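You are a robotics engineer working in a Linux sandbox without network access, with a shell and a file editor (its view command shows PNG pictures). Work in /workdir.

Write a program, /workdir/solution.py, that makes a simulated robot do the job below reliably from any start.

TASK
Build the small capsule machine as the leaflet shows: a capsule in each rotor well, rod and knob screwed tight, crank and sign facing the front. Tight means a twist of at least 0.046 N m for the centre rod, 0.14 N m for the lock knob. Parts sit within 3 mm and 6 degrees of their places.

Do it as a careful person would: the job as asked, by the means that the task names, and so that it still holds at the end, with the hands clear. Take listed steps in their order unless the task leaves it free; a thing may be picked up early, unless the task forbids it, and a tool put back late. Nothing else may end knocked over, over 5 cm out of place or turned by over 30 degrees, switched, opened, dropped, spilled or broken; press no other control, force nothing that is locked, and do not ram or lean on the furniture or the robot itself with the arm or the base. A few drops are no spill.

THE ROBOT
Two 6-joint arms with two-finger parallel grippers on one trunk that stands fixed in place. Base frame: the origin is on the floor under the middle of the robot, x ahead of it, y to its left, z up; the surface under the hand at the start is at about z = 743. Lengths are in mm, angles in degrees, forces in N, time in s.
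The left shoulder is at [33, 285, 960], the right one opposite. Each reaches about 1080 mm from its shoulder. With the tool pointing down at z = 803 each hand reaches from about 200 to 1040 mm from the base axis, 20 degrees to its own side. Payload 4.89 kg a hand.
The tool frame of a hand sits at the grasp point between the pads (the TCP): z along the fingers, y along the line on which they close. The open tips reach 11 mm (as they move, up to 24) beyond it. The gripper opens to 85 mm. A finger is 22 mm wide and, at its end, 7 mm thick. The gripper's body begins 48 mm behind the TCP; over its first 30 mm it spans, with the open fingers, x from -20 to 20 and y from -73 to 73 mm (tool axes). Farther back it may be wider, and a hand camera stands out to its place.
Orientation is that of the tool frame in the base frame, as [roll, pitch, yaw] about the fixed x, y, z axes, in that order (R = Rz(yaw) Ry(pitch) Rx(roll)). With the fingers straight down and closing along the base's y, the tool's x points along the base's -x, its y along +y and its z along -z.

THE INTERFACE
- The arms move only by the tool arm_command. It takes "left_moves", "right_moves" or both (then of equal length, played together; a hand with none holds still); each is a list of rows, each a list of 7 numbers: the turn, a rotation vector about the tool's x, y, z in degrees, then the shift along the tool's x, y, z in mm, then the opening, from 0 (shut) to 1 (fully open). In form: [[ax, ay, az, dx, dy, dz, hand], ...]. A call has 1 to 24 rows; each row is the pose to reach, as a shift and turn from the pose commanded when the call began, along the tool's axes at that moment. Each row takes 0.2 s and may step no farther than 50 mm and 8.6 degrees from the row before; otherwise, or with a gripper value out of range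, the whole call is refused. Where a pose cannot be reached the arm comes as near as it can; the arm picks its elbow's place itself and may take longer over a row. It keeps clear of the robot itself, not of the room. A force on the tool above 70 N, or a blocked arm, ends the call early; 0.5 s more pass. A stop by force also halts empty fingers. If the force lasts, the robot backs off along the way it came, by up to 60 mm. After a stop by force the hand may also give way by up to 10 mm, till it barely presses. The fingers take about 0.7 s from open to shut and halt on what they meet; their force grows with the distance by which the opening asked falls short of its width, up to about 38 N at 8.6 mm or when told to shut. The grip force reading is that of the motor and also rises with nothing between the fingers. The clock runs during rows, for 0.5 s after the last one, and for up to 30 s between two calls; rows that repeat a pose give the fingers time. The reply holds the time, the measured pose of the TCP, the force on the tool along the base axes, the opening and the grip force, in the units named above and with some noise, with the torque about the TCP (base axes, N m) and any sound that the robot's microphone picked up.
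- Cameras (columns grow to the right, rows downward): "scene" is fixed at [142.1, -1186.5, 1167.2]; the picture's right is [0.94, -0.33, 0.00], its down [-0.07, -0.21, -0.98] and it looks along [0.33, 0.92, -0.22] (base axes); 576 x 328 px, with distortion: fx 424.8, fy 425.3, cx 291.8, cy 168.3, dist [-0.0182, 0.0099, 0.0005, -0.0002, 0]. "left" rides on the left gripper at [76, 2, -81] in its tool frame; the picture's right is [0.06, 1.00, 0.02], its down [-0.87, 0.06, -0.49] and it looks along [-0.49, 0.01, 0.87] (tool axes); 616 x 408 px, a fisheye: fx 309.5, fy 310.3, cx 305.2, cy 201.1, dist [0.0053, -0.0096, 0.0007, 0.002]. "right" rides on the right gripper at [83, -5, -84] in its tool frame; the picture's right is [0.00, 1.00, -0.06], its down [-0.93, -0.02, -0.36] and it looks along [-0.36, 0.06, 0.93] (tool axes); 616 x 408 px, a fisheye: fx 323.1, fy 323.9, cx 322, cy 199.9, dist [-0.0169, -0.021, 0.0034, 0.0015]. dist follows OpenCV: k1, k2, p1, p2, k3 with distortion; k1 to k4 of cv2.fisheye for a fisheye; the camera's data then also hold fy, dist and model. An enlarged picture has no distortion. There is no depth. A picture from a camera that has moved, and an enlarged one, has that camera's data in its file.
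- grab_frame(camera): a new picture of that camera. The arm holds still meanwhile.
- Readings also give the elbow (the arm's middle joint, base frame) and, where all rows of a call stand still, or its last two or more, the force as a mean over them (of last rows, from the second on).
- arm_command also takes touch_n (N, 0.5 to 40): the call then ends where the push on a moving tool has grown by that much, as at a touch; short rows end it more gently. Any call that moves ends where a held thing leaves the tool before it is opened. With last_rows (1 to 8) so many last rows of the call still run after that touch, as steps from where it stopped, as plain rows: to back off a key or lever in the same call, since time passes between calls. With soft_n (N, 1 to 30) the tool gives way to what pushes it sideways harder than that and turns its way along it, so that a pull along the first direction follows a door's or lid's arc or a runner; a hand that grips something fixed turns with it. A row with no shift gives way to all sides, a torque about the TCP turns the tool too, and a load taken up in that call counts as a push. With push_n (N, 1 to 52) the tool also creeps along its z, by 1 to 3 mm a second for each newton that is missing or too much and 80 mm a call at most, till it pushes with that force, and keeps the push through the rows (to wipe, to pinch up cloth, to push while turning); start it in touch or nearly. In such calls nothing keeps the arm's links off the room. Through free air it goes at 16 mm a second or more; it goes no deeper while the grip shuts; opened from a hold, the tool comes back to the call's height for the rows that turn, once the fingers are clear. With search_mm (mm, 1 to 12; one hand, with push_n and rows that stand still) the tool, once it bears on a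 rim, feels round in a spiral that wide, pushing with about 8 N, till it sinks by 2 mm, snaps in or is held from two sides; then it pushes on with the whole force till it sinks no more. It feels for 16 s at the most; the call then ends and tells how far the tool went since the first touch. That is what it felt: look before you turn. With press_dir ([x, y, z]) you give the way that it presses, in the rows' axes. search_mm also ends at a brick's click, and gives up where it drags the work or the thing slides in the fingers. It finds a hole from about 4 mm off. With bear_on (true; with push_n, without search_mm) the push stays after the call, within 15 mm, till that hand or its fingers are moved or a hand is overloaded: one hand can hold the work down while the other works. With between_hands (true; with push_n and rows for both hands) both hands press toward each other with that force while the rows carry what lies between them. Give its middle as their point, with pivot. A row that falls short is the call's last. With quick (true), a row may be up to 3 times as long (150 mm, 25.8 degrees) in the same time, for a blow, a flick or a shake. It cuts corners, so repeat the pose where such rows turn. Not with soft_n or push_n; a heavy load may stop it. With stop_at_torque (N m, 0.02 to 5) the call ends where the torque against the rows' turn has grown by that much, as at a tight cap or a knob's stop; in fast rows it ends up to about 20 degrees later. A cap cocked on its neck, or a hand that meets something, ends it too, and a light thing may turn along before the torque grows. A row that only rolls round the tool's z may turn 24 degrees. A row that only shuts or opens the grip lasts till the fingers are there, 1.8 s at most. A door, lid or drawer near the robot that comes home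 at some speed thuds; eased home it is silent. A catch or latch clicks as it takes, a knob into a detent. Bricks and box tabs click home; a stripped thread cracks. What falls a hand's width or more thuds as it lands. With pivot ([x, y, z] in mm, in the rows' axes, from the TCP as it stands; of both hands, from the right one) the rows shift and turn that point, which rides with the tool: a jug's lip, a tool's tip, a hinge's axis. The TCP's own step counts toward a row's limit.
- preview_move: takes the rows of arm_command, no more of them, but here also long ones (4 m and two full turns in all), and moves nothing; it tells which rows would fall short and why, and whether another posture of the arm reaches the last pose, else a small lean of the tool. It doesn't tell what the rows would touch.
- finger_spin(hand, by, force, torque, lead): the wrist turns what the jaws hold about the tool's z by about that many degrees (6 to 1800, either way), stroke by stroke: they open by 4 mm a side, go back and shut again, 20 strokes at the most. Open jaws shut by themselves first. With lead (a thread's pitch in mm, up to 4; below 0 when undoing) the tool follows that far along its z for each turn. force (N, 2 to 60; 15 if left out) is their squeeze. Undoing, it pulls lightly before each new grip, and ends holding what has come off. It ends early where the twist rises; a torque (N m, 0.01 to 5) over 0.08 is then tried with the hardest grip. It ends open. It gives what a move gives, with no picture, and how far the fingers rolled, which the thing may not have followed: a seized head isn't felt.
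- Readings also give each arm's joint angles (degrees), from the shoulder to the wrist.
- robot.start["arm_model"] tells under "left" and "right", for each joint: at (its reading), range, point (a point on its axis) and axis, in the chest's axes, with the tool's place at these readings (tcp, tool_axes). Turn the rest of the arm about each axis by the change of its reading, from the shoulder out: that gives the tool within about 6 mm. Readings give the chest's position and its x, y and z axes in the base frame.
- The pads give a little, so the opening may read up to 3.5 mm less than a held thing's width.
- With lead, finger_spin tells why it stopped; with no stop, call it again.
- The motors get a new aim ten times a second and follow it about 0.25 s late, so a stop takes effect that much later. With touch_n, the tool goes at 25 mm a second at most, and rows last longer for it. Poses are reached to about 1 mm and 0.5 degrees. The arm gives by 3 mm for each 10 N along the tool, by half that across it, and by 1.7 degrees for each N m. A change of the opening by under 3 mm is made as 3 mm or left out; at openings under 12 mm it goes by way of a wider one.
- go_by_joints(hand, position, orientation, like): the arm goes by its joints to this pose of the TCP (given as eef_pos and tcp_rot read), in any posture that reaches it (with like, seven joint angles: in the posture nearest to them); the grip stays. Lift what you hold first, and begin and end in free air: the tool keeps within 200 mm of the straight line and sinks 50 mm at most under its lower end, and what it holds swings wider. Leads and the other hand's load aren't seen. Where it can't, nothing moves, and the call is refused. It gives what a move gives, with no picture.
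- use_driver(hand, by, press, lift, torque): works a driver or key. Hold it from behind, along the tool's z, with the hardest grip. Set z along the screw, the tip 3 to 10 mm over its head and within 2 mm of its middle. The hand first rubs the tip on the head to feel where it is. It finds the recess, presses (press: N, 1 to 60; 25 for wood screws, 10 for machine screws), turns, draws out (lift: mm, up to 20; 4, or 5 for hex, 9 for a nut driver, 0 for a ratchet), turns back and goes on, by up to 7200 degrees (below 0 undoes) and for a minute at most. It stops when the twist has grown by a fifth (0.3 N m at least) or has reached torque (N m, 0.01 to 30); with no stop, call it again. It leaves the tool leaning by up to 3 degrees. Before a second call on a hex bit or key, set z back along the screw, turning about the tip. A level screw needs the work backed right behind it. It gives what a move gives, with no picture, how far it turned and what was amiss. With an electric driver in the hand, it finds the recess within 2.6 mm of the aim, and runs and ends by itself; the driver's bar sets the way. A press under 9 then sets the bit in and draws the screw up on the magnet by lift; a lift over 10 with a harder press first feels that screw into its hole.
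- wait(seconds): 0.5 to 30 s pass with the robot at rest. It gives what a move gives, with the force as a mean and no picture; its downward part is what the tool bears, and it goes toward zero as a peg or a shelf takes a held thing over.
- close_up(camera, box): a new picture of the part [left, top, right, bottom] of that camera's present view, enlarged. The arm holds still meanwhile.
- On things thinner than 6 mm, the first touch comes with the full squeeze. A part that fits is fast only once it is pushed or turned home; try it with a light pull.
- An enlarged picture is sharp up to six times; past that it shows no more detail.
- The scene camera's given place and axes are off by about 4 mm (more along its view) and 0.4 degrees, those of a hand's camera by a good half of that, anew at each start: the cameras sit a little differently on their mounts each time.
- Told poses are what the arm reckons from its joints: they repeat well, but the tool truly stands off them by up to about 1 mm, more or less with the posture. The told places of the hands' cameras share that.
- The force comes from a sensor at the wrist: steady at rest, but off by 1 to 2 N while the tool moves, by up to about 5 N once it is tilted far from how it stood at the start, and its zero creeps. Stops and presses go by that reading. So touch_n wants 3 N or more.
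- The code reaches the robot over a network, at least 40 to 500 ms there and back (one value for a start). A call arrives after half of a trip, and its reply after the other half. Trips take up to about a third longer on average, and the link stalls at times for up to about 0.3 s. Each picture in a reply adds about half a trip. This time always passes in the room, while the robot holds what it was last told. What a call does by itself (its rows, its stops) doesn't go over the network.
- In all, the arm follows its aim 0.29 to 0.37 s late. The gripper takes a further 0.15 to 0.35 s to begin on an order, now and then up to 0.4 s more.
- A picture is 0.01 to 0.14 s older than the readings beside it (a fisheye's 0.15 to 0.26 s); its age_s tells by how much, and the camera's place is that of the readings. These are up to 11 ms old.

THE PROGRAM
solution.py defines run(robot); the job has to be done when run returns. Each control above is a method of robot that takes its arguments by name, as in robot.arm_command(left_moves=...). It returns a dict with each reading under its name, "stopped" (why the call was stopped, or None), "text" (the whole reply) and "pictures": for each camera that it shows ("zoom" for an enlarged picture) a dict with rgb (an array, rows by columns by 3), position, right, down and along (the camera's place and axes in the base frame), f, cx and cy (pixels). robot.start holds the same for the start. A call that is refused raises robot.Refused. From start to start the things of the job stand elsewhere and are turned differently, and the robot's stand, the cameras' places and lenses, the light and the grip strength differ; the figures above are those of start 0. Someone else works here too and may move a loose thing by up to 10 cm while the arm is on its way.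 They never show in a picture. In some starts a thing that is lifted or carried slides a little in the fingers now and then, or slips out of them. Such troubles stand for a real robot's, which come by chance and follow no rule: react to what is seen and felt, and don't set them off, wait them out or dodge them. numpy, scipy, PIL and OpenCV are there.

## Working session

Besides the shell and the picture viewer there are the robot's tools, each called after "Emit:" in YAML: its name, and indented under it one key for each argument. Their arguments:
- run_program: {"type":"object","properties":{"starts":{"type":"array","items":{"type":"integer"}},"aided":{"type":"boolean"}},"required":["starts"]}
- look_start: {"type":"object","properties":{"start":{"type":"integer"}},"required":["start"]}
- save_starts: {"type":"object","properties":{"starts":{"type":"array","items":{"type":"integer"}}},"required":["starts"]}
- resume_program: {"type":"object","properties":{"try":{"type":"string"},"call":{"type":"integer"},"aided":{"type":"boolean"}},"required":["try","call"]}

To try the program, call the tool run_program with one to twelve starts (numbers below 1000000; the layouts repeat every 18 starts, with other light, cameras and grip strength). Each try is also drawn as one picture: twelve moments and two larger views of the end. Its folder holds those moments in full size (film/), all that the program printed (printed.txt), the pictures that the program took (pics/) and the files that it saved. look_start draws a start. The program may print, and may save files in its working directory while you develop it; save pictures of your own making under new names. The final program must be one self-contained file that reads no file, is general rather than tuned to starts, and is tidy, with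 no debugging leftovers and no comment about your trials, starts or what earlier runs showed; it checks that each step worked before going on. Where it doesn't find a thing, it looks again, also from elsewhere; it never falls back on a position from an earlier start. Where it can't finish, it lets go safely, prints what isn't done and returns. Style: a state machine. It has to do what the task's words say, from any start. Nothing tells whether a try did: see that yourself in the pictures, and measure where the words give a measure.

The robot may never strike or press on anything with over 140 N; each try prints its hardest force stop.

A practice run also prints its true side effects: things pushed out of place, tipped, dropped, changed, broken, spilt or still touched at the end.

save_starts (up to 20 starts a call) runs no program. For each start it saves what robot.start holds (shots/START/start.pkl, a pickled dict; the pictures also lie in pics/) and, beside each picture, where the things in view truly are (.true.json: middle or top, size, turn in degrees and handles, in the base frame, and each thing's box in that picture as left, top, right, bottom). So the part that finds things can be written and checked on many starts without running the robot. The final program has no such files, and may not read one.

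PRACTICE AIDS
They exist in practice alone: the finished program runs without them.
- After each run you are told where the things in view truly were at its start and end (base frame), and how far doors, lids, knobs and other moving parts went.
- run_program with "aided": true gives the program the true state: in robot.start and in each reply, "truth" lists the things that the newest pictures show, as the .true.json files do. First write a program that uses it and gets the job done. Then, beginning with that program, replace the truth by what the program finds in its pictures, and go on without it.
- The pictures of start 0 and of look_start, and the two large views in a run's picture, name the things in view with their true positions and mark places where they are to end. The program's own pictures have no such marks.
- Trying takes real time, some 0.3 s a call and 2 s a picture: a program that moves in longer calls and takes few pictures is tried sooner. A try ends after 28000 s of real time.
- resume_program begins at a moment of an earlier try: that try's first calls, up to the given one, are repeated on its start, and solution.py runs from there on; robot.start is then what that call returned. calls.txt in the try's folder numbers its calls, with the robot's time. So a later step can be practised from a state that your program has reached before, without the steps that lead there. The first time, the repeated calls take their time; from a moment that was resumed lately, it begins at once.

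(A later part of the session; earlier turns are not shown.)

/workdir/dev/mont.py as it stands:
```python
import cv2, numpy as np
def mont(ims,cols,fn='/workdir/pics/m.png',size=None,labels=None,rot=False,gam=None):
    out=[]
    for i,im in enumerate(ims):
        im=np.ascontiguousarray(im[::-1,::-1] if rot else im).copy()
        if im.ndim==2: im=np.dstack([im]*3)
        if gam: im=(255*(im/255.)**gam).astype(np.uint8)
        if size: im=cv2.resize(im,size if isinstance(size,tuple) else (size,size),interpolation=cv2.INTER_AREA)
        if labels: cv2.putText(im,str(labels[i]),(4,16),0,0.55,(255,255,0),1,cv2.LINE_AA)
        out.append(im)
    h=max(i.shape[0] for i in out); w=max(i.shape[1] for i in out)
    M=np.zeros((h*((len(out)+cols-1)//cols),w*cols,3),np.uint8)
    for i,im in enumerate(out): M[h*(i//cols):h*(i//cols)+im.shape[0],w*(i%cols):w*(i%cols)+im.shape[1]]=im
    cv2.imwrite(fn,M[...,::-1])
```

```bash
cd /workdir && cat src/c_arm.py src/d_vision.py
```

```text
# ---------------------------------------------------------------- the arms

FULL_WIDTH = 85.0
ROLL_LIMIT = 166.0
POINTING_DOWN = turn(Y, 180)


def tip_reach(width):
    """How far the finger tips stand beyond the TCP at an opening."""
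    return min(23.8, np.sqrt(57.0 ** 2 - (width / 2 - 5) ** 2) - 32.0)


@functools.lru_cache(maxsize=None)
def hand_shape(width, lens):
    """The gripper with its camera and brackets, in the tool frame."""
    half, tip, (x, y, z) = width / 2, tip_reach(width), lens
    solids = [Block(40, 140, (-95, -48)), Disc(76, (-200, -95)), Block((-58, -30), 40, (-120, -82)),
              Block((x - 14, x + 25), (y - 20, y + 20), (z - 35, z - 1)), Block((36, x), 16, (-125, z - 12))]
    for side in (-1, 1):
        for across, inner, outer, back, front in ((22, half, half + 8, 38, 0), (16, half + 8, half + 14, 38, 5),
                                                  (36, half, half + 34, 58, 38),
                                                  (38, min(half, 9), half / 2 + 54, 76, 58)):
            solids.append(Block(across, (side * inner, side * outer), (tip - back, tip - front)))
    return Shape(*solids)


def beads(a, b, radius):
    count = 2 + int(length(b - a) / 35)
    return np.c_[np.linspace(a, b, count), np.full(count, radius)]


class Hand:
    """One arm: its readings, the pose it was last sent to, its reach and the room it takes up."""

    def __init__(self, name, start, picture):
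        self.name, self.load, self.hold = name, None, np.eye(4)
        self.read(start)
        self.rest()
        self.opening = self.width
        self.lens = picture
        self.told_mount = inverse(self.pose) @ camera_pose(picture)
        self.mount_error = np.eye(4)

        model, chest = start["arm_model"][name], pose(start["chest position"], np.array(start["chest axes"]).T)
        points, axes = carry(chest, model["point"]), np.array(model["axis"]) @ chest[:3, :3].T
        tool = chest @ pose(model["tcp"], np.array(model["tool_axes"]).T)
        self.base = points[0]
        self.hand_length = (tool[:3, 3] - points[5]) @ tool[:3, 2]
        wrist = tool[:3, 3] - self.hand_length * tool[:3, 2]
        self.offset = (wrist - self.base) @ axes[1]
        self.upper, self.fore, self.neck = (length(np.cross(b - a, axes[1])) for a, b in
                                            ((points[1], points[3]), (points[3], points[4]), (points[4], wrist)))

    def read(self, reply):
        axes = Rotation.from_euler("xyz", reply[self.name + "_tcp_rot"], degrees=True).as_matrix()
        self.pose = pose(reply[self.name + "_eef_pos"], axes)
        self.width = float(np.clip(reply[self.name + "_gripper_width"], 0, FULL_WIDTH))
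        self.force = np.array(reply[self.name + "_ft_force"])
        if self.load is not None:
            self.load.pose = self.pose @ self.hold

    def rest(self):
        """The robot has chosen the commanded pose itself: it is about where the tool stands."""
        self.aim, self.arrivals = self.pose, 1

    def arrive(self, goal):
        """The joints stop a little off their aim, now this way and now that: the mean tells the aim."""
        self.arrivals = 1 if apart(goal, self.pose)[0] > 1.5 else min(self.arrivals + 1, 6)
        self.aim = blend(goal, self.pose, 1 / self.arrivals) if length(self.force) < 8 else goal

    @property
    def mount(self):
        return self.told_mount @ self.mount_error

    def body(self, tool=None, width=None):
        shape = hand_shape(round(self.width if width is None else width), tuple(np.round(self.told_mount[:3, 3])))
        return Body(shape, self.pose if tool is None else tool)

    def wrist_axes(self, tool):
        """The wrist's centre, the normal of the arm's plane and the way from the forearm's end to the wrist."""
        wrist = tool[:3, 3] - self.hand_length * tool[:3, 2]
        out = wrist - self.base
        angle = np.arctan2(out[1], out[0]) - np.arcsin(np.clip(self.offset / length(out[:2]), -1, 1))
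        normal = np.array([-np.sin(angle), np.cos(angle), 0.0])
        return wrist, normal, unit(np.cross(tool[:3, 2], normal))

    def roll(self, tool):
        """The last joint's angle: zero with the camera under the forearm."""
        back = -self.wrist_axes(tool)[2]
        return -heading((back @ tool[:3, 0], back @ tool[:3, 1]))

    def rolled(self, tool, roll):
        return tool @ turn(Z, roll - self.roll(tool))

    def stretch(self, tool):
        wrist, _, neck = self.wrist_axes(tool)
        return length(wrist - self.neck * neck - self.base) / (self.upper + self.fore)

    def reaches(self, tool, reserve=0.0):
        wrist, normal, _ = self.wrist_axes(tool)
        return (0.27 < self.stretch(tool) < 0.985 - 0.001 * reserve and length((wrist - self.base)[:2]) > 240
                and abs(tool[:3, 2] @ normal) < 0.9 and abs(self.roll(tool)) < ROLL_LIMIT - reserve)

    def links(self, tool=None):
        """Balls (x, y, z, radius) that cover the upper arm, the forearm and the wrist."""
        tool = self.pose if tool is None else tool
        wrist, normal, neck = self.wrist_axes(tool)
        knuckle, side = wrist - self.neck * neck, self.offset * normal
        end = knuckle - side
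        span, along = length(end - self.base), unit(end - self.base)
        reach = (span ** 2 + self.upper ** 2 - self.fore ** 2) / (2 * span)
        elbow = self.base + along * reach + np.cross(along, normal) * np.sqrt(max(self.upper ** 2 - reach ** 2, 0))
        return (beads(self.base + side, elbow + side, 68), beads(elbow, end, 52),
                np.vstack([beads(end - 0.1 * side, knuckle, 50), beads(knuckle - 15 * neck, wrist, 48),
                           beads(wrist - 20 * tool[:3, 2], wrist + 50 * tool[:3, 2], 46)]))

    def looking(self, target, distance, azimuth, dip):
        """The tool pose at which the camera looks at the target along an azimuth, dipping below the level."""
        slant = np.degrees(np.arctan2(-self.mount[0, 2], self.mount[2, 2]))
        tool = turn(Z, azimuth) @ turn(Y, dip + slant - 90) @ POINTING_DOWN
        camera = tool @ self.mount
        return pose(target - distance * camera[:3, 2] - camera[:3, 3]) @ tool

    def path(self, start, goal, step=45.0, turn_step=8.0):
        """Poses along a straight line, rolling the way round that the last joint allows."""
        tilt = np.cross(start[:3, 2], goal[:3, 2])
        angle = np.degrees(np.arctan2(length(tilt), start[:3, 2] @ goal[:3, 2]))
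        rolls = self.roll(start), self.roll(goal)
        count = 1
        while True:
            poses = [self.rolled(pose(start[:3, 3] + share * (goal[:3, 3] - start[:3, 3]),
                                      (turn(unit(tilt), share * angle) @ start)[:3, :3]),
                                 rolls[0] + share * (rolls[1] - rolls[0]))
                     for share in np.arange(1, count + 1) / count]
            worst = np.max([apart(a, b) for a, b in zip([start] + poses, poses)] / np.array([step, turn_step]))
            worst = max(worst, abs(rolls[1] - rolls[0]) / count / 90)
            if worst <= 1 or count > 200:
                return poses
            count = int(np.ceil(count * worst))


class Trouble(Exception):
    """A step cannot go on as planned."""


class Rig:
    """The robot's controls, in terms of poses in the base frame."""

    def __init__(self, robot):
        self.robot = robot
        self.hands = [Hand(name, robot.start, robot.start["pictures"][name]) for name in HANDS]

    def other(self, hand):
        return self.hands[hand is self.hands[0]]

    def call(self, control, **arguments):
        try:
            reply = getattr(self.robot, control)(**arguments)
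        except self.robot.Refused as refusal:
            raise Trouble(f"{control} was refused: {refusal}") from refusal
        for hand in self.hands:
            if hand.name + "_eef_pos" in reply:
                hand.read(reply)
        return reply

    def follow(self, hand, poses, **options):
        """Play the poses as rows; the result is why the robot stopped early, or None."""
        for first in range(0, len(poses), 24):
            steps = [inverse(hand.aim) @ goal for goal in poses[first:first + 24]]
            rows = [[*map(float, (*rotation_vector(s), *s[:3, 3], hand.opening / FULL_WIDTH))] for s in steps]
            reply = self.call("arm_command", **{hand.name + "_moves": rows}, **options)
            if reply["stopped"] or "push_n" in options:
                hand.rest()
                return reply["stopped"]
            hand.aim = hand.aim @ steps[-1]
        hand.arrive(poses[-1])
        return None

    def slide(self, hand, *goals, step=40.0, settle=2, **options):
        starts = (hand.aim, *goals)
        poses = [p for a, b in zip(starts, goals) for p in hand.path(a, b, step)]
        return self.follow(hand, poses + [goals[-1]] * settle, **options)

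    def feel(self, hand, *goals, step=4.0, force=4.0):
        """Move slowly, and stop at a touch."""
        return self.slide(hand, *goals, step=step, settle=1, touch_n=force)

    def set_jaws(self, hand, width):
        hand.opening = float(np.clip(width, 0, FULL_WIDTH))
        self.follow(hand, [hand.aim])

    def frame(self, hand):
        picture = self.call("grab_frame", camera=hand.name)["pictures"][hand.name]
        return View(picture, hand, self.hands)

    def close_up(self, hand, centre, radius):
        """An enlarged picture of a ball of space."""
        whole = Lens(hand.lens)
        local = carry(inverse(hand.pose @ hand.mount), centre)
        half = float(np.clip(whole.f[0] * np.arctan2(radius, length(local)), whole.size[0] / 12, 200))
        u, v = np.clip(whole.pixels(local), half, whole.size - half)
        box = [int(u - half), int(v - half), int(u + half), int(v + half)]
        return View(self.call("close_up", camera=hand.name, box=box)["pictures"]["zoom"], hand, self.hands)


# ---------------------------------------------------------------- pictures

def camera_pose(picture):
    axes = np.array([picture["right"], picture["down"], picture["along"]], float).T
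    return pose(picture["position"], Rotation.from_matrix(axes).as_matrix())


class Lens:
    def __init__(self, picture):
        self.f = np.array([picture["f"], picture.get("fy", picture["f"])])
        self.centre = np.array([picture["cx"], picture["cy"]])
        self.size = np.array(picture["rgb"].shape[1::-1])
        self.fisheye = picture["dist"] if picture.get("model") == "fisheye" else None

    def pixels(self, local):
        if self.fisheye is None:
            return self.centre + self.f * local[..., :2] / np.maximum(local[..., 2:], 1.0)
        off = np.maximum(np.hypot(local[..., 0], local[..., 1]), 1e-9)
        angle = np.arctan2(off, local[..., 2])
        bent = angle * np.polyval([*self.fisheye[::-1], 1.0], angle ** 2)
        return self.centre + self.f * local[..., :2] * (bent / off)[..., None]


EDGE_BINS = 12


class View:
    """A picture from a hand's camera, with the grippers as they stood."""

    def __init__(self, picture, hand, hands):
        self.rgb, self.lens, self.told, self.hand = picture["rgb"], Lens(picture), camera_pose(picture), hand
        self.tool, self.width = hand.pose, hand.width
        fingers = Shape(*hand.body().shape.solids[5:])
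        self.screens = [Body(fingers, hand.pose)] + [h.body() for h in hands if h is not hand]
        self.edge_maps = {}

    @property
    def pose(self):
        return self.told @ self.hand.mount_error

    @property
    def eye(self):
        return self.pose[:3, 3]

    def pixels(self, points):
        return self.lens.pixels(carry(inverse(self.pose), points))

    def grain(self, point):
        """Millimetres to a pixel at a point."""
        return length(point - self.eye) / self.lens.f[0]

    def shows(self, points, screens=()):
        pixels = self.pixels(points)
        shown = ((pixels > 3) & (pixels < self.lens.size - 4)).all(-1)
        for screen in (*self.screens, *screens):
            if shown.any():
                shown[shown] = ~screen.hides(points[shown], self.eye)
        return shown

    def edges(self, body, screens=()):
        """The body's edge points that show, with their tangents, in the body's frame."""
        rows = body.shape.edges(body.local(self.eye))
        return rows[self.shows(body.world(rows[:, :3]), [s for s in screens if s is not body])]

    def normals(self, points, tangents):
        along = self.pixels(points + 0.1 * tangents) - self.pixels(points)
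        return unit(np.c_[-along[:, 1], along[:, 0]])

    def tones(self):
        """The picture on a scale on which an edge is about as strong in shade as in light."""
        return 100 * np.log(self.rgb.astype(np.float32) + 25)

    def smooth(self):
        return cv2.GaussianBlur(self.tones, (0, 0), 0.9)

    def noise(self):
        blurred = cv2.blur(self.smooth, (1, 5))
        return max(0.3, float(np.median(length(blurred[:, 1:] - blurred[:, :-1]))))

    def nearest_edges(self, pixels, normals, reach):
        """Across each point, the offset in pixels to the likeliest edge, and how clear that edge is."""
        offsets = np.arange(-reach - 1, reach + 1.01, 0.5)
        profile = 0
        for aside in range(-2, 3):
            at = (pixels + aside * normals[:, ::-1] * (1, -1))[:, None] + offsets[:, None] * normals[:, None]
            profile = profile + cv2.remap(self.smooth, at.astype(np.float32), None, cv2.INTER_LINEAR,
                                          borderMode=cv2.BORDER_REPLICATE) / 5
        slope = length(profile[:, 2:] - profile[:, :-2]) / self.noise
        before, here, after, offsets = slope[:, :-2], slope[:, 1:-1], slope[:, 2:], offsets[2:-2]
        merit = ((here >= before) & (here > after)) * here / (here + 10) * np.exp(-(offsets / reach) ** 2)
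        best = np.arange(len(pixels)), merit.argmax(1)
        between = 0.5 * (before[best] - after[best]) / np.minimum(before[best] - 2 * here[best] + after[best], -1e-6)
        clarity = np.clip((here[best] - 2) / 3, 0, 1) * (merit[best] > 0)
        return offsets[best[1]] + 0.5 * np.clip(between, -0.5, 0.5), clarity

    def edge_map(self, shrink, spread):
        """For each direction, how well each pixel of the shrunken picture suits an edge across it."""
        if (shrink, spread) not in self.edge_maps:
            small = cv2.resize(self.tones, None, fx=1 / shrink, fy=1 / shrink, interpolation=cv2.INTER_AREA)
            small = cv2.GaussianBlur(small, (0, 0), 0.6)
            du, dv = (cv2.Scharr(small, cv2.CV_32F, *order) / 32 for order in ((1, 0), (0, 1)))
            uu, vv, uv = (du * du).sum(-1), (dv * dv).sum(-1), (du * dv).sum(-1)
            direction, power = 0.5 * np.arctan2(2 * uv, uu - vv), uu + vv
            strength = power / (power + max(6.0, 5 * np.median(power)))
            maps = [strength * np.cos(direction - np.float32(np.pi * i / EDGE_BINS)) ** 12 for i in range(EDGE_BINS)]
            if spread:
                patch = cv2.getStructuringElement(cv2.MORPH_ELLIPSE, (2 * spread + 1,) * 2)
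                maps = [cv2.dilate(m, patch) for m in maps]
            maps = np.array([cv2.GaussianBlur(m, (0, 0), 0.7 + 0.3 * spread) for m in maps])
            self.edge_maps[shrink, spread] = maps - 0.6 * maps.mean(0)
        return self.edge_maps[shrink, spread]


def lookup(image, pixels, *layer):
    rows, columns = image.shape[-2:]
    u, v = np.moveaxis(np.rint(pixels).astype(int), -1, 0)
    return image[(*layer, np.clip(v, 0, rows - 1), np.clip(u, 0, columns - 1))]


def thinned(rows, count):
    return rows[np.linspace(0, len(rows) - 1, min(count, len(rows))).astype(int)]


def edge_support(views, body, offsets, tolerance, screens=()):
    """How well the pictures bear out the body's edges at each of the offsets, within a tolerance in mm."""
    total, weight = np.zeros(len(offsets)), 0.2
    for view in views:
        rows = view.edges(body, screens)
        if len(rows) < 12:
            continue
        slack = tolerance / view.grain(body.middle)
        shrink = int(np.clip(slack / 1.5, 1, 4))
        share, rows = min(1.0, len(rows) / (2 * body.radius)), thinned(rows, 90)
        points = body.world(rows[:, :3])
        normals = view.normals(points, rows[:, 3:] @ body.pose[:3, :3].T)
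        bins = np.rint(np.arctan2(normals[:, 1], normals[:, 0]) / np.pi * EDGE_BINS).astype(int) % EDGE_BINS
        pixels = (view.pixels(points + offsets[:, None]) + 0.5) / shrink - 0.5
        total += share * lookup(view.edge_map(shrink, int(np.clip(slack / shrink - 0.5, 0, 3))), pixels, bins).mean(1)
        weight += share
    return total / weight


def grid(reach, step, first=X, second=Y):
    ticks = np.arange(-round(reach / step), round(reach / step) + 1) * step
    return np.array([a * first + b * second for a in ticks for b in ticks if np.hypot(a, b) <= reach + 0.1])


def about(point, rotation):
    return pose(point) @ rotation @ pose(-point)


def best_match(views, body, poses, offsets, tolerance, screens=()):
    """The best of the poses, each tried at all offsets, and its support."""
    screens = [s for s in screens if s is not body]
    scores = np.array([edge_support(views, body.moved(p), offsets, tolerance, screens) for p in poses])
    i, j = np.unravel_index(scores.argmax(), scores.shape)
    return pose(offsets[j]) @ poses[i], float(scores[i, j])


# ---------------------------------------------------------------- fitting shapes to pictures

class Freedom:
    """A small unknown motion that some bodies and views share.

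    The spread is that of three shifts, three turns and the scale; each member has a frame in which they count.
    """

    def __init__(self, frames, spread):
        self.frames = frames
        self.spread = np.maximum(np.r_[spread, np.zeros(7 - len(spread))], 1e-7)
        self.value = np.zeros(7)

    def motion(self, member):
        return self.frames[member] @ twist(self.value) @ inverse(self.frames[member])


def free(body, spread, riders=()):
    return Freedom(dict.fromkeys((body, *riders), pose(body.middle)), spread)


def fit(views, bodies, freedoms, screens=(), reaches=(2.5, 1.6, 1.0, 0.6, 0.5)):
    """Move the bodies till their edges lie on those in the pictures; gives each one's share of edges found."""
    start = {member: member.pose for member in (*views, *bodies)}
    scales = {body: body.scale for body in bodies}
    prior = np.concatenate([f.spread for f in freedoms]) ** -2.0

    def placed(member):
        motions = [f.motion(member) for f in freedoms if member in f.frames]
        return functools.reduce(np.matmul, [*motions, start[member]])

    def measure(view, body, rows, reach):
        to_camera, points = inverse(placed(view)), body.world(rows[:, :3])
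        pixels = view.lens.pixels(carry(to_camera, points))
        normals = view.normals(points, rows[:, 3:] @ body.pose[:3, :3].T)
        grain = view.grain(body.middle)
        window = max(2.0, reach / grain)
        offsets, clarity = view.nearest_edges(pixels, normals, window)
        gain = np.stack([((view.lens.pixels(carry(to_camera, points + 0.01 * axis)) - pixels) * normals).sum(1)
                         for axis in (X, Y, Z)], 1) / 0.01
        jacobian = np.zeros((len(points), len(freedoms), 7))
        for (i, freedom), (member, sign) in itertools.product(enumerate(freedoms), ((body, 1), (view, -1))):
            if member in freedom.frames:
                axes, lever = freedom.frames[member][:3, :3], points - freedom.frames[member][:3, 3]
                growth = (gain * (points - body.pose[:3, 3])).sum(1) * (member is body)
                jacobian[:, i] += sign * np.c_[gain @ axes, np.radians(np.cross(lever, gain) @ axes), growth]
        error = np.hypot(0.7, 0.25 / grain)
        return np.c_[offsets / error, clarity, np.full(len(points), 0.3 * window / error),
                     np.full(len(points), bodies.index(body)), jacobian.reshape(len(points), -1) / error]

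    for round_, reach in enumerate(reaches):
        if round_ in (0, 2):
            shown = [(view, body, view.edges(body, (*bodies, *screens))) for view in views for body in bodies]
        table = [measure(view, body, rows, reach) for view, body, rows in shown if len(rows)]
        if not table:
            return dict.fromkeys(bodies, 0.0)
        table = np.vstack(table)
        (offsets, clarity, softness, owner), jacobian = table[:, :4].T, table[:, 4:]
        values = np.concatenate([f.value for f in freedoms])
        change = np.zeros(len(values))
        for _ in range(8):
            weights = clarity / (1 + ((offsets - jacobian @ change) / softness) ** 2) ** 2
            change = np.linalg.solve(jacobian.T @ (jacobian * weights[:, None]) + np.diag(prior),
                                     jacobian.T @ (weights * offsets) - prior * values)
        for freedom, value in zip(freedoms, (values + change).reshape(-1, 7)):
            freedom.value = value
        for body in bodies:
            body.pose = placed(body)
            body.scale = scales[body] * (1 + sum(f.value[6] for f in freedoms if body in f.frames))
    found = (clarity > 0.3) & (np.abs(offsets - jacobian @ change) < 1.7 * softness)
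    return {body: found[owner == i].sum() / max(20, (owner == i).sum()) for i, body in enumerate(bodies)}
```

```bash
cd /workdir && cat src/f_room.py
```

```text
# ---------------------------------------------------------------- planning

@dataclass
class Plan:
    """How one hand takes a part and where it puts it: on its seat, or on the table if there is no base."""

    hand: Hand
    grasp: Grasp
    opening: float
    base: Body
    seat: np.ndarray
    way: np.ndarray

    def hold(self, scale):
        """The part's pose in the tool frame."""
        tips = pose(self.grasp.tips[:3, 3] * scale, self.grasp.tips[:3, :3])
        return shift(z=tip_reach(self.grasp.width * scale)) @ inverse(tips)

    def stations(self):
        """The part's poses along its way in."""
        origin = self.base.pose if self.base else np.eye(4)
        return [origin @ pose(offset) @ self.seat for offset in self.way]


def ball_gap(a, b):
    return (length(a[:, None, :3] - b[:, :3]) - a[:, None, 3] - b[:, 3]).min()


def hand_balls(hand, tool):
    centres = [(0, 0, -10), (0, 0, -65), (0, 0, -140), hand.told_mount[:3, 3] + (6, 0, -16)]
    return np.c_[carry(tool, centres), (62, 75, 45, 32)]


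BACK_OFF = 55.0
LIFT = 35.0


class Room:
    """The table, the things on it, and the ways that are free among them."""

    def __init__(self, hands, table):
        self.hands, self.table, self.things = hands, table, []

    def named(self, name):
        return [thing for thing in self.things if thing.name == name]

    def cloud(self, *left_out):
        return np.vstack([np.zeros((0, 3))] + [thing.skin for thing in self.things if thing not in left_out])

    def gap(self, hand, tool, width, cloud, load=None):
        """The least distance from the hand, its arm and its load to the points and the table."""
        body, links = hand.body(tool, width), hand.links(tool)
        corners = [corner for s in body.shape.solids for corner in itertools.product(*zip(s.low, s.high))]
        balls = np.vstack(links[1:])
        gaps = [body.distance(cloud, 30), 2 + 2 * (body.world(corners)[:, 2].min() - self.table),
                (balls[:, 2] - balls[:, 3]).min() - self.table - 10,
                2 * ball_gap(hand_balls(hand, tool)[1:], np.vstack(links[:2]))]
        high = cloud[cloud[:, 2] > (balls[:, 2] - balls[:, 3]).min() - 40]
        if len(high):
            gaps.append(ball_gap(balls, np.c_[high[::3], np.full(len(high[::3]), 10)]))
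        if load is not None:
            gaps += [load.distance(cloud, 30), load.skin[:, 2].min() - self.table]
        return min(gaps)

    def arm_gap(self, hand, tool, other_tool=None):
        other = self.hands[hand is self.hands[0]]
        other_tool = other.pose if other_tool is None else other_tool
        return ball_gap(np.vstack([*hand.links(tool), hand_balls(hand, tool)]),
                        np.vstack([*other.links(other_tool), hand_balls(other, other_tool)]))

    def allows(self, hand, tool, width, cloud, margin):
        return hand.reaches(tool, reserve=8) and self.gap(hand, tool, width, cloud) > margin

    def route(self, hand, goal):
        """The corners of the lowest free way to the goal, or None."""
        start, cloud, width = hand.aim, self.cloud(hand.load), max(hand.width, hand.opening)

        def gaps(tool):
            load = hand.load and hand.load.moved(tool @ hand.hold)
            return np.array([self.gap(hand, tool, width, cloud, load), self.arm_gap(hand, tool)])

        ends = [(tool[:3, 3], gaps(tool) - 1.5) for tool in (start, goal)]

        def passes(tool):
            needed = np.min([gap + 0.3 * length(tool[:3, 3] - end) for end, gap in ends], 0)
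            near_end = min(length(tool[:3, 3] - end) for end, _ in ends) < 30
            return (near_end or hand.reaches(tool, reserve=-9)) and (gaps(tool) > np.minimum(needed, 20)).all()

        def corner(tool, height, pull):
            return pose(unit((hand.base - tool[:3, 3]) * (1, 1, 0)) * pull + Z * max(0.0, height - tool[2, 3])) @ tool

        ways, top = [[goal]], max(start[2, 3], goal[2, 3])
        for pull, rise in itertools.product((0, 90, 200), (15, 50, 100, 160, 230, 300)):
            ways.append([corner(start, top + rise, pull), corner(goal, top + rise, pull), goal])
            if pull:
                ways.append([shift(z=30) @ start, *ways[-1][:2], shift(z=30) @ goal, goal])
        for way in ways:
            if all(passes(tool) for a, b in zip([start] + way, way) for tool in hand.path(a, b, 25, 12)):
                return way
        return None

    def take_opening(self, plan, part, cloud, margin):
        """The widest opening at which the fingers get round the part, or None."""
        tool = part.pose @ inverse(plan.hold(part.scale))
        for extra in (18, 10):
            width = min(FULL_WIDTH, plan.grasp.width * part.scale + extra)
            poses = [tool @ shift(z=-back) for back in (0, BACK_OFF / 2, BACK_OFF)] + [shift(z=LIFT) @ tool]
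            if all(self.allows(plan.hand, p, width, cloud, margin) for p in poses):
                return width
        return None

    def way_in(self, plan, part, cloud, margin, spare):
        """The plan's way, cut short by up to the spare length where the hand would touch; None if it cannot go."""
        width, back = plan.grasp.width * part.scale, unit(plan.way[-2] - plan.way[-1])
        for short in np.arange(0, spare + 0.1, 2):
            way = np.vstack([plan.way[:-1], plan.way[-1] + short * back])
            tools = [p @ inverse(plan.hold(part.scale)) for p in replace(plan, way=way).stations()]
            tools.append(tools[-1] @ shift(z=-LIFT))
            if not all(plan.hand.reaches(tool, reserve=8) for tool in tools):
                return None
            if all(self.gap(plan.hand, tool, w, cloud) > margin for tool in tools[::-1] for w in (width, width + 9)):
                return way
        return None

    def transfer(self, part, grasps, base, seats, way, spare=0.0, hands=None):
        """The handiest plan that brings the part to one of the seats, or None."""
        cloud, options = self.cloud(part), []
        for hand, grasp in itertools.product(hands or self.hands, grasps):
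            plan = Plan(hand, grasp, 0.0, base, np.eye(4), way)
            to_tool = inverse(plan.hold(part.scale))
            take = part.pose @ to_tool
            if take[2, 2] > -0.3 or not hand.reaches(take, reserve=8):
                continue
            for seat in seats:
                put = replace(plan, seat=seat).stations()[0] @ to_tool
                if put[2, 2] < 0.1 and hand.reaches(put, reserve=8):
                    rolls = hand.roll(take), hand.roll(put)
                    cost = (grasp.cost + 4 * hand.stretch(take) + 2 * hand.stretch(put) ** 4
                            + (abs(rolls[0]) + abs(rolls[1]) + abs(rolls[0] - rolls[1])) / 300)
                    options.append((cost, replace(plan, seat=seat)))
        options.sort(key=lambda option: option[0])
        for margin in (8.0, 3.0, 0.7):
            openings = {}
            for _, plan in options:
                key = plan.hand, plan.grasp
                if key not in openings:
                    openings[key] = self.take_opening(plan, part, cloud, margin)
                way_in = openings[key] and self.way_in(plan, part, cloud, 0.7 if base else margin, spare)
                if way_in is not None:
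                    return replace(plan, opening=openings[key], way=way_in)
        return None

    def fitting(self, part, step, base, places):
        seats = [pose(np.array(place) * part.scale) @ turn(Z, angle) for place in places for angle in step.turns]
        return self.transfer(part, GRASPS[part.name], base, seats, np.array(step.way) * part.scale, step.spare)

    def parking(self, hand):
        return hand.rolled(pose((hand.base[0] + 340, 0.8 * hand.base[1], self.table + 330)) @ POINTING_DOWN, 0)

    def viewpoint(self, hand, target, cost, distances, dips, keep_from=()):
        """The free tool pose of least cost(azimuth, dip, distance) from which the camera sees the target."""
        cloud, outward = self.cloud(), heading(target - hand.base)
        options = itertools.product(outward + np.arange(-150, 151, 15), dips, distances)
        for azimuth, dip, distance in sorted(options, key=lambda o: cost(*o) + abs(o[0] - outward) / 200):
            tool = hand.looking(target, distance, azimuth, dip)
            eye = (tool @ hand.mount)[:3, 3]
            if (self.allows(hand, tool, FULL_WIDTH, cloud, 25) and abs(hand.wrist_axes(tool)[0][1]) < 640
                    and not any(leaflet.hides(target[None], eye)[0] for leaflet in self.named("leaflet"))
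                    and all(self.arm_gap(hand, tool, other) > 40 for other in keep_from)):
                return tool
        return None
```

```bash
cd /workdir && cat src/g_job.py src/z_dev.py
```

```text
# ---------------------------------------------------------------- the job

class State(enum.Enum):
    SURVEY = enum.auto()
    CALIBRATE = enum.auto()
    CHOOSE = enum.auto()
    PLAN = enum.auto()
    APPROACH = enum.auto()
    GRIP = enum.auto()
    CARRY = enum.auto()
    ALIGN = enum.auto()
    INSERT = enum.auto()
    SCREW = enum.auto()
    RELEASE = enum.auto()
    PUSH_HOME = enum.auto()
    CHECK = enum.auto()
    SEARCH = enum.auto()
    END = enum.auto()


TOLD_TABLE_HEIGHT = 743.0


def pad_shape(width):
    half, tip = width / 2, tip_reach(width)
    return Shape(*[Block(22, (side * half, side * (half + 6.5)), (tip - 37.5, tip)) for side in (-1, 1)])


class Job:
    def __init__(self, robot):
        self.rig = Rig(robot)
        self.room = Room(self.rig.hands, TOLD_TABLE_HEIGHT)
        self.steps = list(STEPS)
        self.machine = []
        self.part = self.plan = self.watcher = None
        self.attempts = self.insertions = 0
        self.handlers = {
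            State.SURVEY: self.survey, State.CALIBRATE: self.calibrate, State.CHOOSE: self.choose,
            State.PLAN: self.make_plan, State.APPROACH: self.approach, State.GRIP: self.grip,
            State.CARRY: self.bring, State.ALIGN: self.align, State.INSERT: self.insert, State.SCREW: self.screw,
            State.RELEASE: self.release, State.PUSH_HOME: self.push_home, State.CHECK: self.check,
            State.SEARCH: self.search}

    def run(self):
        state = State.SURVEY
        while state is not State.END:
            log('--', state.name, self.steps[0].part if self.steps else '')  #D
            state = self.handlers[state]()
        for hand in self.rig.hands:
            self.park(hand)

    @property
    def step(self):
        return self.steps[0]

    @property
    def housing(self):
        return self.machine[0]

    # ------------------------------------------------------------ moving

    def travel(self, hand, goal):
        way = self.room.route(hand, goal)
        other = self.rig.other(hand)
        if (way is None or self.room.arm_gap(hand, goal) < 20) and other.load is None:
            self.go(other, self.room.route(other, self.room.parking(other)))
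            self.watcher = None
            way = self.room.route(hand, goal)
        self.go(hand, way)

    def go(self, hand, way):
        if way is None:
            raise Trouble(f"no free way for the {hand.name} hand")
        stopped = self.rig.slide(hand, *[corner for corner in way for _ in range(2)], settle=1)
        if not stopped and apart(hand.pose, way[-1])[0] > 3:
            stopped = self.rig.slide(hand, way[-1])
        if stopped or apart(hand.pose, way[-1])[0] > 3:
            raise Trouble(f"the {hand.name} hand did not arrive: {stopped}")

    def park(self, hand):
        self.travel(hand, self.room.parking(hand))

    def post_watcher(self):
        """Put the other hand where its camera sees the seat from the side, out of the working arm's way."""
        plan, part = self.plan, self.part
        hand, to_tool = self.rig.other(plan.hand), inverse(plan.hold(part.scale))
        stations = plan.stations()
        take, put = shift(z=BACK_OFF) @ part.pose @ to_tool, stations[0] @ to_tool
        busy = [take, *plan.hand.path(shift(z=100) @ take, put, 100, 45), stations[-1] @ to_tool]
        if self.step.torque:
            busy += [put @ turn(Z, angle) for angle in range(45, 360, 45)]
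        target = stations[-2][:3, 3]
        own = heading(target - (put @ plan.hand.mount)[:3, 3])
        facing = heading(self.housing.pose[:3, 1])

        def cost(azimuth, dip, distance):
            behind = max(0, abs(wrap(azimuth - facing)) - 60) / 30 * (part.name in ("plate", "scoop"))
            return np.cos(np.radians(azimuth - own)) ** 2 + behind + distance / 200 + dip / 40

        post = self.room.viewpoint(hand, target, cost, (260, 320, 390, 470), (25, 35, 48), busy)
        hand.opening = FULL_WIDTH
        self.travel(hand, self.room.parking(hand) if post is None else post)
        self.watcher = None if post is None else hand

    # ------------------------------------------------------------ looking

    def look_at_work(self, target, radius=85.0):
        hands = [self.plan.hand] + [self.watcher] * (self.watcher is not None)
        return [self.rig.close_up(hand, target, radius) for hand in hands]

    def move_machine(self, housing_pose):
        motion = housing_pose @ inverse(self.housing.pose)
        for body in self.machine:
            body.pose = motion @ body.pose

    def fit_work(self, views, spread):
        """Fit the machine and the part at work to the views, in the frame of the first view's hand."""
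        part, housing = self.part, self.housing
        freedoms = [free(housing, (3, 3, 0.7, 0, 0, 1.5), self.machine), free(part, spread)]
        freedoms += [Freedom({view: pose(part.pose[:3, 3])}, (1, 1, 1, 0.15, 0.15, 0.15)) for view in views[1:]]
        before = housing.pose, part.pose  #D
        found = fit(views, [*self.machine, part], freedoms, self.room.things)
        log('fit_work', {b.name: round(f, 2) for b, f in found.items()}, 'housing', delta(before[0], housing.pose), 'part', delta(before[1], part.pose), 'obs', freedoms[-1].value[:6])  #D
        shot('work_' + part.name, views, [*self.machine, part], self.room.things)  #D
        return found

    # ------------------------------------------------------------ states

    def survey(self):
        rig = self.rig
        views = [View(rig.robot.start["pictures"][hand.name], hand, rig.hands) for hand in rig.hands]
        for ahead, aside in ((430, 0.85), (600, 0.45)):
            for hand in rig.hands:
                spot = np.array([hand.base[0] + ahead, aside * hand.base[1], self.room.table])
                self.travel(hand, hand.looking(spot, 450, 0, 85))
                views.append(rig.frame(hand))
        keep('survey', views)  #D
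        self.room.things = truth_things(self)  #D
        self.machine = self.room.named("housing")
        return State.CALIBRATE

    def calibrate(self):
        """Measure how the cameras sit on the hands, the kit's scale and the table's height."""
        rig, room, housing = self.rig, self.room, self.housing
        target, views, pads = housing.world((0, 0, 70)), [], []
        for hand in rig.hands:
            self.park(rig.other(hand))
            for side, steep in ((-85, 50), (0, 85), (85, 50)):
                wanted = heading(target - hand.base) + side
                post = room.viewpoint(
                    hand, target, lambda azimuth, dip, distance: (abs(azimuth - wanted) + abs(dip - steep)) / 30
                    + distance / 60, (250, 310, 380), (40, 50, 65, 85), [rig.other(hand).pose])
                if post is not None:
                    self.travel(hand, post)
                    views.append(rig.close_up(hand, target, 95))
            rig.set_jaws(hand, 50)  #D
            rig.slide(hand, hand.aim)  #D
            pads.append(rig.close_up(hand, carry(hand.pose, (0, 0, 5)), 45))  #D
            hand.opening = FULL_WIDTH  #D
        keep('calib', views + pads)  #D
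        turns = [about(housing.middle, turn(Z, angle)) @ housing.pose for angle in (-3, 0, 3)]
        housing.pose = best_match(views, housing, turns, grid(6, 1.5), 3.0)[0]
        for reaches in ((7, 5, 4, 3, 2), (2, 1.5, 1, 0.7, 0.5)):
            mounts = [Freedom({v: v.pose for v in views if v.hand is hand}, (2, 2, 3.5, 0.25, 0.25, 0.25))
                      for hand in rig.hands]
            postures = [Freedom({v: pose(target)}, (0.35, 0.35, 0.35, 0.1, 0.1, 0.1)) for v in views]
            found = fit(views, [housing], [free(housing, (9, 9, 9, 0, 0, 5, 0.03)), *mounts, *postures], (), reaches)
            for hand, mount in zip(rig.hands, mounts):
                hand.mount_error = hand.mount_error @ twist(mount.value)
        log('calib', found[housing], housing.scale, housing.pose[:3, 3], [delta(np.eye(4), h.mount_error) for h in rig.hands])  #D
        for thing in room.things:
            if thing is not housing:
                thing.pose = shift(z=housing.pose[2, 3] - room.table) @ thing.pose
                thing.scale = thing.scale if thing.name == "leaflet" else housing.scale
        room.table = housing.pose[2, 3]
        return State.CHOOSE

    def choose(self):
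        if not self.steps:
            return State.END
        self.attempts = 0
        self.part = next(thing for thing in self.room.named(self.step.part) if thing not in self.machine)
        return State.PLAN

    def base(self):
        return next(body for body in self.machine if body.name == self.step.base)

    def free_seats(self):
        taken = [self.base().local(body.pose[:3, 3]) for body in self.machine if body.name == self.step.part]
        return [seat for seat in self.step.seats if all(length(seat - other) > 10 for other in taken)]

    def make_plan(self):
        self.attempts += 1
        if self.attempts > 3:
            raise Trouble("too many attempts")
        self.plan = self.room.fitting(self.part, self.step, self.base(), self.free_seats())
        if self.plan is None:
            raise Trouble("no plan")
        log('plan', self.plan.hand.name, self.plan.grasp.width, self.plan.grasp.cost, self.plan.opening, self.plan.way[-1])  #D
        return State.APPROACH

    def approach(self):
        plan, part, hand = self.plan, self.part, self.plan.hand
        self.post_watcher()
        hover = part.pose @ inverse(plan.hold(part.scale)) @ shift(z=-BACK_OFF)
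        views = []
        if part.name in ("plate", "sign"):
            face = heading(part.pose[:3, 1])
            post = self.room.viewpoint(hand, part.middle, lambda azimuth, dip, distance: distance / 100 + dip / 30
                                       + 2 * np.sin(np.radians(azimuth - face)) ** 2, (200, 260), (50, 65))
            if post is not None:
                hand.opening = FULL_WIDTH
                self.travel(hand, post)
                views.append(self.rig.close_up(hand, part.middle, part.radius + 25))
        hand.opening = plan.opening
        self.travel(hand, hover)
        views.append(self.rig.close_up(hand, part.middle, part.radius + 25))
        keep('hover_' + part.name, views)  #D
        before = part.pose
        turns = [about(part.middle, turn(Z, angle)) @ part.pose for angle in range(-8, 9, 2)]
        part.pose, support = best_match(views, part, turns, grid(10, 1.0), 1.2, self.room.things)
        found = fit(views, [part], [free(part, (3, 3, 0.5, 0, 0, 4))], self.room.things)[part]
        log('hover', support, found, delta(before, part.pose))  #D
        shot('hover_' + part.name, views, [part], self.room.things)  #D
        return State.GRIP if found > 0.35 else State.SEARCH

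    def grip(self):
        rig, plan, part, hand = self.rig, self.plan, self.part, self.plan.hand
        hold = plan.hold(part.scale)
        tool = part.pose @ inverse(hold)
        rig.slide(hand, tool @ shift(z=-BACK_OFF + 5), settle=0)
        rig.feel(hand, tool, step=5)
        if apart(hand.pose, tool)[0] < 2.5:
            width = plan.grasp.width * part.scale
            rig.set_jaws(hand, width - 5 if part.name == "capsule" else 0)
            log('grip', hand.width, width, delta(tool, hand.pose), hand.force)  #D
            if max(0.6, width - 3.5) < hand.width < width + 2:
                seen = inverse(hand.pose) @ part.pose
                hand.load, hand.hold = part, pose((seen[:3, 3] - hold[:3, 3]) * (1, 0, 1)) @ hold
                rig.slide(hand, shift(z=LIFT) @ hand.aim, step=10, settle=0)
                return State.CARRY
            rig.set_jaws(hand, plan.opening)
        rig.slide(hand, tool @ shift(z=-BACK_OFF))
        return State.SEARCH

    def bring(self):
        hand = self.plan.hand
        self.travel(hand, self.plan.stations()[0] @ inverse(hand.hold))
        self.insertions = 0
        return State.ALIGN

    def align(self):
        """See how the part sits in the fingers and where its seat is, and bring it to the mouth of the seat."""
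        plan, part, hand = self.plan, self.part, self.plan.hand
        for look in range(2):
            views = self.look_at_work(plan.stations()[-2][:3, 3])
            keep('align_' + part.name, views)  #D
            self.fit_work(views, (2, 2, 2, 2, 2, 2))
            hand.hold = inverse(hand.pose) @ part.pose
            if look == 0:
                tools = [station @ inverse(hand.hold) for station in plan.stations()]
                self.rig.feel(hand, *tools[:-1], step=6)
        return State.INSERT

    def remaining(self):
        stations = self.plan.stations()
        inward = unit(stations[-1][:3, 3] - stations[-2][:3, 3])
        return (stations[-1][:3, 3] - self.part.pose[:3, 3]) @ inward, inward

    def insert(self):
        rig, plan, hand = self.rig, self.plan, self.plan.hand
        tools = [station @ inverse(hand.hold) for station in plan.stations()]
        rig.feel(hand, tools[-2], tools[-1], step=2.5, force=5)
        left, inward = self.remaining()
        log('insert', left, delta(plan.stations()[-1], self.part.pose), hand.force)  #D
        if left > 1.5:
            rig.follow(hand, [hand.aim] * 2, push_n=8, search_mm=2, press_dir=list(inward @ hand.aim[:3, :3]))
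            left, inward = self.remaining()
            log('search', left, delta(plan.stations()[-1], self.part.pose), hand.force)  #D
        if left < 1.5:
            return State.SCREW if self.step.torque else State.RELEASE
        self.insertions += 1
        if self.insertions > 2:
            return State.RELEASE
        rig.slide(hand, tools[-2], tools[0], step=10)
        return State.ALIGN

    def screw(self):
        hand = self.plan.hand
        hand.load = None
        for _ in range(3):
            reply = self.rig.call("finger_spin", hand=hand.name, by=1800, force=30, torque=self.step.torque, lead=1.0)
            hand.rest()
            hand.opening = hand.width
            if reply["stopped"]:
                break
        return State.RELEASE

    def release(self):
        rig, plan, hand = self.rig, self.plan, self.plan.hand
        hand.load = None
        rig.set_jaws(hand, plan.grasp.width * self.part.scale + 9)
        rise = 100 if self.part.name in ("capsule", "guard") else BACK_OFF
        rig.slide(hand, hand.aim @ shift(z=-rise), step=15)
        return State.PUSH_HOME if self.part.name == "scoop" else State.CHECK

    def push_home(self):
        rig, hand, housing = self.rig, self.plan.hand, self.housing
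        leaning = pose(housing.world((0, -74.5, 19)), hand.aim[:3, :3])
        inward = housing.pose[:3, 1]
        home = leaning @ shift(x=-10 * np.sign(inward @ leaning[:3, 0]), z=1 - tip_reach(20))
        hand.opening = 20
        rig.slide(hand, pose(-28 * inward) @ home @ shift(z=-40), pose(-28 * inward) @ home, step=15)
        rig.feel(hand, pose(3 * inward) @ home, step=2, force=3)
        log('push', delta(home, hand.pose), (hand.pose[:3, 3] - home[:3, 3]) @ inward)  #D
        rig.slide(hand, pose(-8 * inward) @ home, pose(-8 * inward) @ home @ shift(z=-BACK_OFF), step=15)
        return State.CHECK

    def check(self):
        part, plan = self.part, self.plan
        part.pose = plan.base.pose @ plan.seat
        views = self.look_at_work(part.pose[:3, 3])
        keep('check_' + part.name, views)  #D
        self.fit_work(views, (2, 2, 2, 2, 2, 2))
        log('SEATED', part.name, delta(plan.base.pose @ plan.seat, part.pose))  #D
        self.machine.append(part)
        self.steps.pop(0)
        return State.CHOOSE

    def search(self):
        raise Trouble("lost")


def run(robot):
    Job(robot).run()


# ======== development harness
import pickle, time, traceback
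np.set_printoptions(precision=2, suppress=True, linewidth=200)
_LOG = []; _KEEP = []; _N = [0, 0.0, time.time()]; _JOB = []; _TRUTH = {}
NAMES = {'machine housing': 'housing', 'prize scoop': 'scoop', 'coin plate': 'plate', 'capsule rotor': 'rotor', 'mini capsule': 'capsule', 'rotor guard': 'guard', 'capsule hopper': 'hopper', 'hopper cover': 'cover', 'header sign': 'sign', 'centre rod': 'rod', 'lock knob': 'knob', 'slotted holder': 'sign holder', 'capsule holder': 'capsule holder', 'leaflet': 'leaflet'}
def _fmt(a):
    if isinstance(a, (float, np.floating)): return f'{a:.3f}' if abs(a) < 2 else f'{a:.1f}'
    if isinstance(a, dict): return '{' + ' '.join(f'{k}:{_fmt(v)}' for k, v in a.items()) + '}'
    if isinstance(a, np.ndarray): return '[' + ' '.join(f'{v:.2f}' for v in a.ravel()) + ']'
    if isinstance(a, (list, tuple)): return '(' + ' '.join(map(_fmt, a)) + ')'
    return str(a)
def log(*a):
    line = f'{_N[0]:3d} {_N[1]:5.0f}s {time.time() - _N[2]:4.0f}r ' + ' '.join(map(_fmt, a))
    _LOG.append(line)
    if not _JOB: print(line)
def delta(a, b):
    d = inverse(a) @ b
    return np.r_[d[:3, 3], rotation_vector(d)]
def overlay(view, bodies, screens=()):
    im = np.ascontiguousarray(view.rgb).copy()
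    for i, b in enumerate(bodies):
        for u in view.pixels(b.world(view.edges(b, screens)[:, :3])):
            cv2.circle(im, tuple(np.round(u * 16).astype(int).tolist()), 12, (255, 0, 0) if i == len(bodies) - 1 else (0, 255, 0), -1, cv2.LINE_AA, 4)
    return im[::-1, ::-1]
def shot(tag, views, bodies, screens=()):
    if _JOB: cv2.imwrite(f'o{_N[0]:03d}_{tag}.jpg', np.hstack([cv2.resize(overlay(v, bodies, screens), (616, 616)) for v in views])[..., ::-1])
def keep(tag, views):
    if not _JOB: return
    job = _JOB[0]
    _KEEP.append(dict(tag=tag, call=_N[0], views=[dict(pic={k: v for k, v in w.picture.items() if k != 'rgb'}, jpg=cv2.imencode('.jpg', w.rgb, [cv2.IMWRITE_JPEG_QUALITY, 97, cv2.IMWRITE_JPEG_SAMPLING_FACTOR, cv2.IMWRITE_JPEG_SAMPLING_FACTOR_444])[1], hand=w.hand.name, hands=w.hands_state) for w in views],
                      things=[(t.name, t.pose.copy(), t.scale, t in job.machine, t is job.part) for t in job.room.things], table=job.room.table,
                      mounts=[h.mount_error.copy() for h in job.rig.hands], truth=_TRUTH.get('last')))
_view_init = View.__init__
def _vi(self, picture, hand, hands):
    _view_init(self, picture, hand, hands); self.picture = picture; self.hands_state = [(h.pose.copy(), h.width) for h in hands]
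View.__init__ = _vi
_call = Rig.call
def _c(self, control, **kw):
    _N[0] += 1
    r = _call(self, control, **kw)
    _N[1] = r.get('clock', _N[1])
    if r.get('truth'): _TRUTH['last'] = r['truth']
    extra = [l.replace('the force on the tool changed by as much as was asked; the commanded pose now lies on the row\'s line, as far along as the tool got', 'touch') for l in r['text'].split('\n') if not l.startswith(('left_', 'right_', 'chest', 'clock', 'left joints', 'right joints', 'taken')) and 'of its own' not in l]
    if extra: log('   >', control, extra)
    return r
Rig.call = _c
def truth_body(t, scale):
    name = NAMES[t['name']]; shape = SHAPES[name]
    F = pose(t['centre']) @ turn(Z, t['yaw']) @ turn(X, t['tilt'])
    if name == 'leaflet':
        return Body(shape, F @ shift(0, -t['size'][1] / 2 + 3, -t['size'][2] / 2) @ turn(X, -25), t['size'][0] / 430, name)
    mid = {'housing': (0, -3.8, 56.4), 'plate': (0, -11, 26), 'knob': (0, 0, 10.5), 'rod': (0, 0, 46.8)}.get(name, shape.middle)
    return Body(shape, F @ pose(-np.array(mid) * scale), scale, name)
def truth_things(job):
    T = {}
    for r in [job.rig.robot.start] + [job.rig.call('grab_frame', camera=h) for h in HANDS]:
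        for t in r['truth']: T[t['name'], tuple(t['centre'])] = t
    H = [t for t in T.values() if t['name'] == 'machine housing'][0]
    job.room.table = H['foot_top_z'][0]
    _KEEP.append(dict(tag='truth', truth=list(T.values())))
    return [truth_body(t, H['size'][0] / 116) for t in T.values()]
def run(robot):
    job = Job(robot); _JOB.append(job); _N[2] = time.time()
    if ONLY is not None: job.steps = [s for s in job.steps if s.part in ONLY]
    _KEEP.append(dict(tag='start', start={k: v for k, v in robot.start.items() if k != 'pictures'}, pics={h: {k: v for k, v in robot.start['pictures'][h].items() if k != 'rgb'} for h in HANDS}))
    try:
        job.run()
    except Exception:
        log(traceback.format_exc()); print(traceback.format_exc()[-300:])
    log('end; left to do:', [s.part for s in job.steps], 'cpu', time.process_time())
    print(_LOG[-1])
    open('log.txt', 'w').write('\n'.join(_LOG) + '\n')
    pickle.dump(_KEEP, open('keep.pkl', 'wb'))
```

```bash
cd /workdir && ls runs runs/008_start7 dev && cat dev/t_plan.py dev/ov.py dev/tab.py && tail -40 runs/008_start7/log.txt | cut -c1-260
```

```text
dev:
base0.py
m1.py
m2.py
m3.py
m4.py
meas.py
mont.py
ov.py
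p1.pkl
p3.pkl
sol.py
t_plan.py
tab.py

runs:
002_start1
003_start1
004_start1
006_start1
007_start1
008_start12
008_start7

runs/008_start7:
calls.txt
film
film.png
keep.pkl
log.txt
o035_hover_plate.jpg
o043_work_plate.jpg
o046_work_plate.jpg
o051_work_plate.jpg
o054_hover_scoop.jpg
pics
printed.txt
solution.py
from sol import *
import tab,sys
class R:
    Refused=Exception
def world(s):
    r=R(); r.start=pickle.load(open(f'/workdir/shots/{s}/start.pkl','rb'))
    job=Job(r); T={}
    for k in [s,s+18]+{0:[180000],1:[900001]}.get(s,[]):
        th=tab.truth(k)
        for n in set(t['name'] for t in th):
            if n not in T: T[n]=[t for t in th if t['name']==n]
    H=T['machine housing'][0]; job.room.table=H['foot_top_z'][0]
    job.room.things=[truth_body(t,H['size'][0]/116) for v in T.values() for t in v]; job.machine=job.room.named('housing')
    return job
if __name__=='__main__':
  for s in map(int,sys.argv[1:]):
    job=world(s); out=[]; t=time.time()
    while job.steps:
        job.choose(); st=job.step
        plan=job.room.fitting(job.part,st,job.base(),job.free_seats())
        if plan is None: out.append(st.part.upper()+'!'); job.part.pose=job.base().pose@pose(np.array(job.free_seats()[0])*job.part.scale)
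        else:
            out.append(f"{st.part[:4]}:{plan.hand.name[0]}"+(f"{plan.grasp.cost:.0f}/{length(plan.way[-1]):.0f}" if st.spare else '')); job.part.pose=plan.base.pose@plan.seat
        job.machine.append(job.part); job.steps.pop(0)
    print(s,' '.join(out),round(time.time()-t,1))
import sys,glob,cv2
from mont import mont
d=glob.glob(f'/workdir/runs/{sys.argv[1]}_*')[0]
fs=sorted(f for p in sys.argv[2:] for f in glob.glob(f'{d}/o*{p}*.jpg'))
ims=[];lab=[]
for f in fs:
    im=cv2.imread(f)[...,::-1]
    for i in range(im.shape[1]//616): ims.append(im[:,616*i:616*i+616]); lab.append(f.split('/')[-1][1:-4])
n=len(ims); cols=2 if n<=2 else 3 if n<=6 else 4 if n<=12 else 6
mont(ims,cols,size=616 if n<=2 else 500 if n<=6 else 400 if n<=12 else 300,labels=lab)
import json,pickle,sys
def truth(s):
    th={}
    for c in ['scene','left','right']:
        d=json.load(open(f'/workdir/shots/{s}/pics/000_{c}.true.json'))
        for k,v in d.items():
            if isinstance(v,list):
                for x in v: th[(x['name'],tuple(x['centre']))]=x
    return [x for k,x in sorted(th.items())]
def short(x): return x['name'].split()[-1][:5] if 'holder' not in x['name'] else x['name'][:4]+'H'
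if __name__=='__main__':
  for s in map(int,sys.argv[1:]):
    th=truth(s)
    print(s,'; '.join(f"{short(x)} {int(x['centre'][0])},{int(x['centre'][1])} y{int(x['yaw'])}"+(f" t{x['tilt']}" if x['tilt'] else '') for x in th if x['name']!='mini capsule'))
 47    89s   65r    > arm_command (head pan, tilt: [-3.6, 51.8])
 47    89s   65r insert 0.120 [0.16 0.21 0.12 0.00 0.18 -0.32] [-0.10 0.20 0.20]
 47    89s   65r -- RELEASE plate
 48    91s   66r    > arm_command (head pan, tilt: [-3.6, 51.8])
 49    93s   67r    > arm_command (head pan, tilt: [-3.6, 51.8])
 49    93s   67r -- CHECK plate
 51    93s   69r fit_work {housing:0.530 plate:0.560} housing [0.17 0.17 0.59 -0.00 0.00 -0.08] part [-0.26 1.11 0.90 1.22 0.34 -0.21] obs [2.77 -1.13 -0.77 -0.17 -0.54 -0.18]
 51    93s   69r SEATED plate [-0.35 0.94 0.32 1.22 0.34 -0.12]
 51    93s   69r -- CHOOSE scoop
 51    93s   69r -- PLAN scoop
 51    93s   69r plan left 56 2.0 68.8 [0.00 -11.26 1.18]
 51    93s   69r -- APPROACH scoop
 52   100s   72r    > arm_command (head pan, tilt: [-3.6, 51.8])
 53   104s   74r    > arm_command (head pan, tilt: [-3.6, 51.8])
 54   104s   75r hover 0.564 0.901 [0.86 -0.49 -2.25 -0.00 0.00 0.30]
 54   104s   75r -- GRIP scoop
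 55   105s   76r    > arm_command (head pan, tilt: [-3.6, 51.8])
 56   108s   77r    > arm_command (head pan, tilt: [-3.6, 51.8])
 57   110s   79r    > arm_command (head pan, tilt: [-3.6, 51.8])
 57   110s   79r grip 51.9 50.8 [0.29 -0.22 -0.01 -0.10 0.10 0.00] [-1.30 -0.20 -0.10]
 58   112s   80r    > arm_command (head pan, tilt: [-3.6, 51.8])
 58   112s   80r -- CARRY scoop
 59   118s   85r    > arm_command (head pan, tilt: [-3.6, 51.8])
 59   118s   86r Traceback (most recent call last):
  File "solution.py", line 1424, in run
    job.run()
    ~~~~~~~^^
  File "solution.py", line 1066, in run
    state = self.handlers[state]()
  File "solution.py", line 1266, in bring
    self.travel(hand, self.plan.stations()[0] @ inverse(hand.hold))
    ~~~~~~~~~~~^^^^^^^^^^^^^^^^^^^^^^^^^^^^^^^^^^^^^^^^^^^^^^^^^^^^
  File "solution.py", line 1087, in travel
    self.go(hand, way)
    ~~~~~~~^^^^^^^^^^^
  File "solution.py", line 1091, in go
    raise Trouble(f"no free way for the {hand.name} hand")
<run_path>.Trouble: no free way for the left hand

 59   118s   86r end; left to do: (scoop rotor rod capsule capsule capsule capsule guard hopper cover knob sign) cpu 6.0
```

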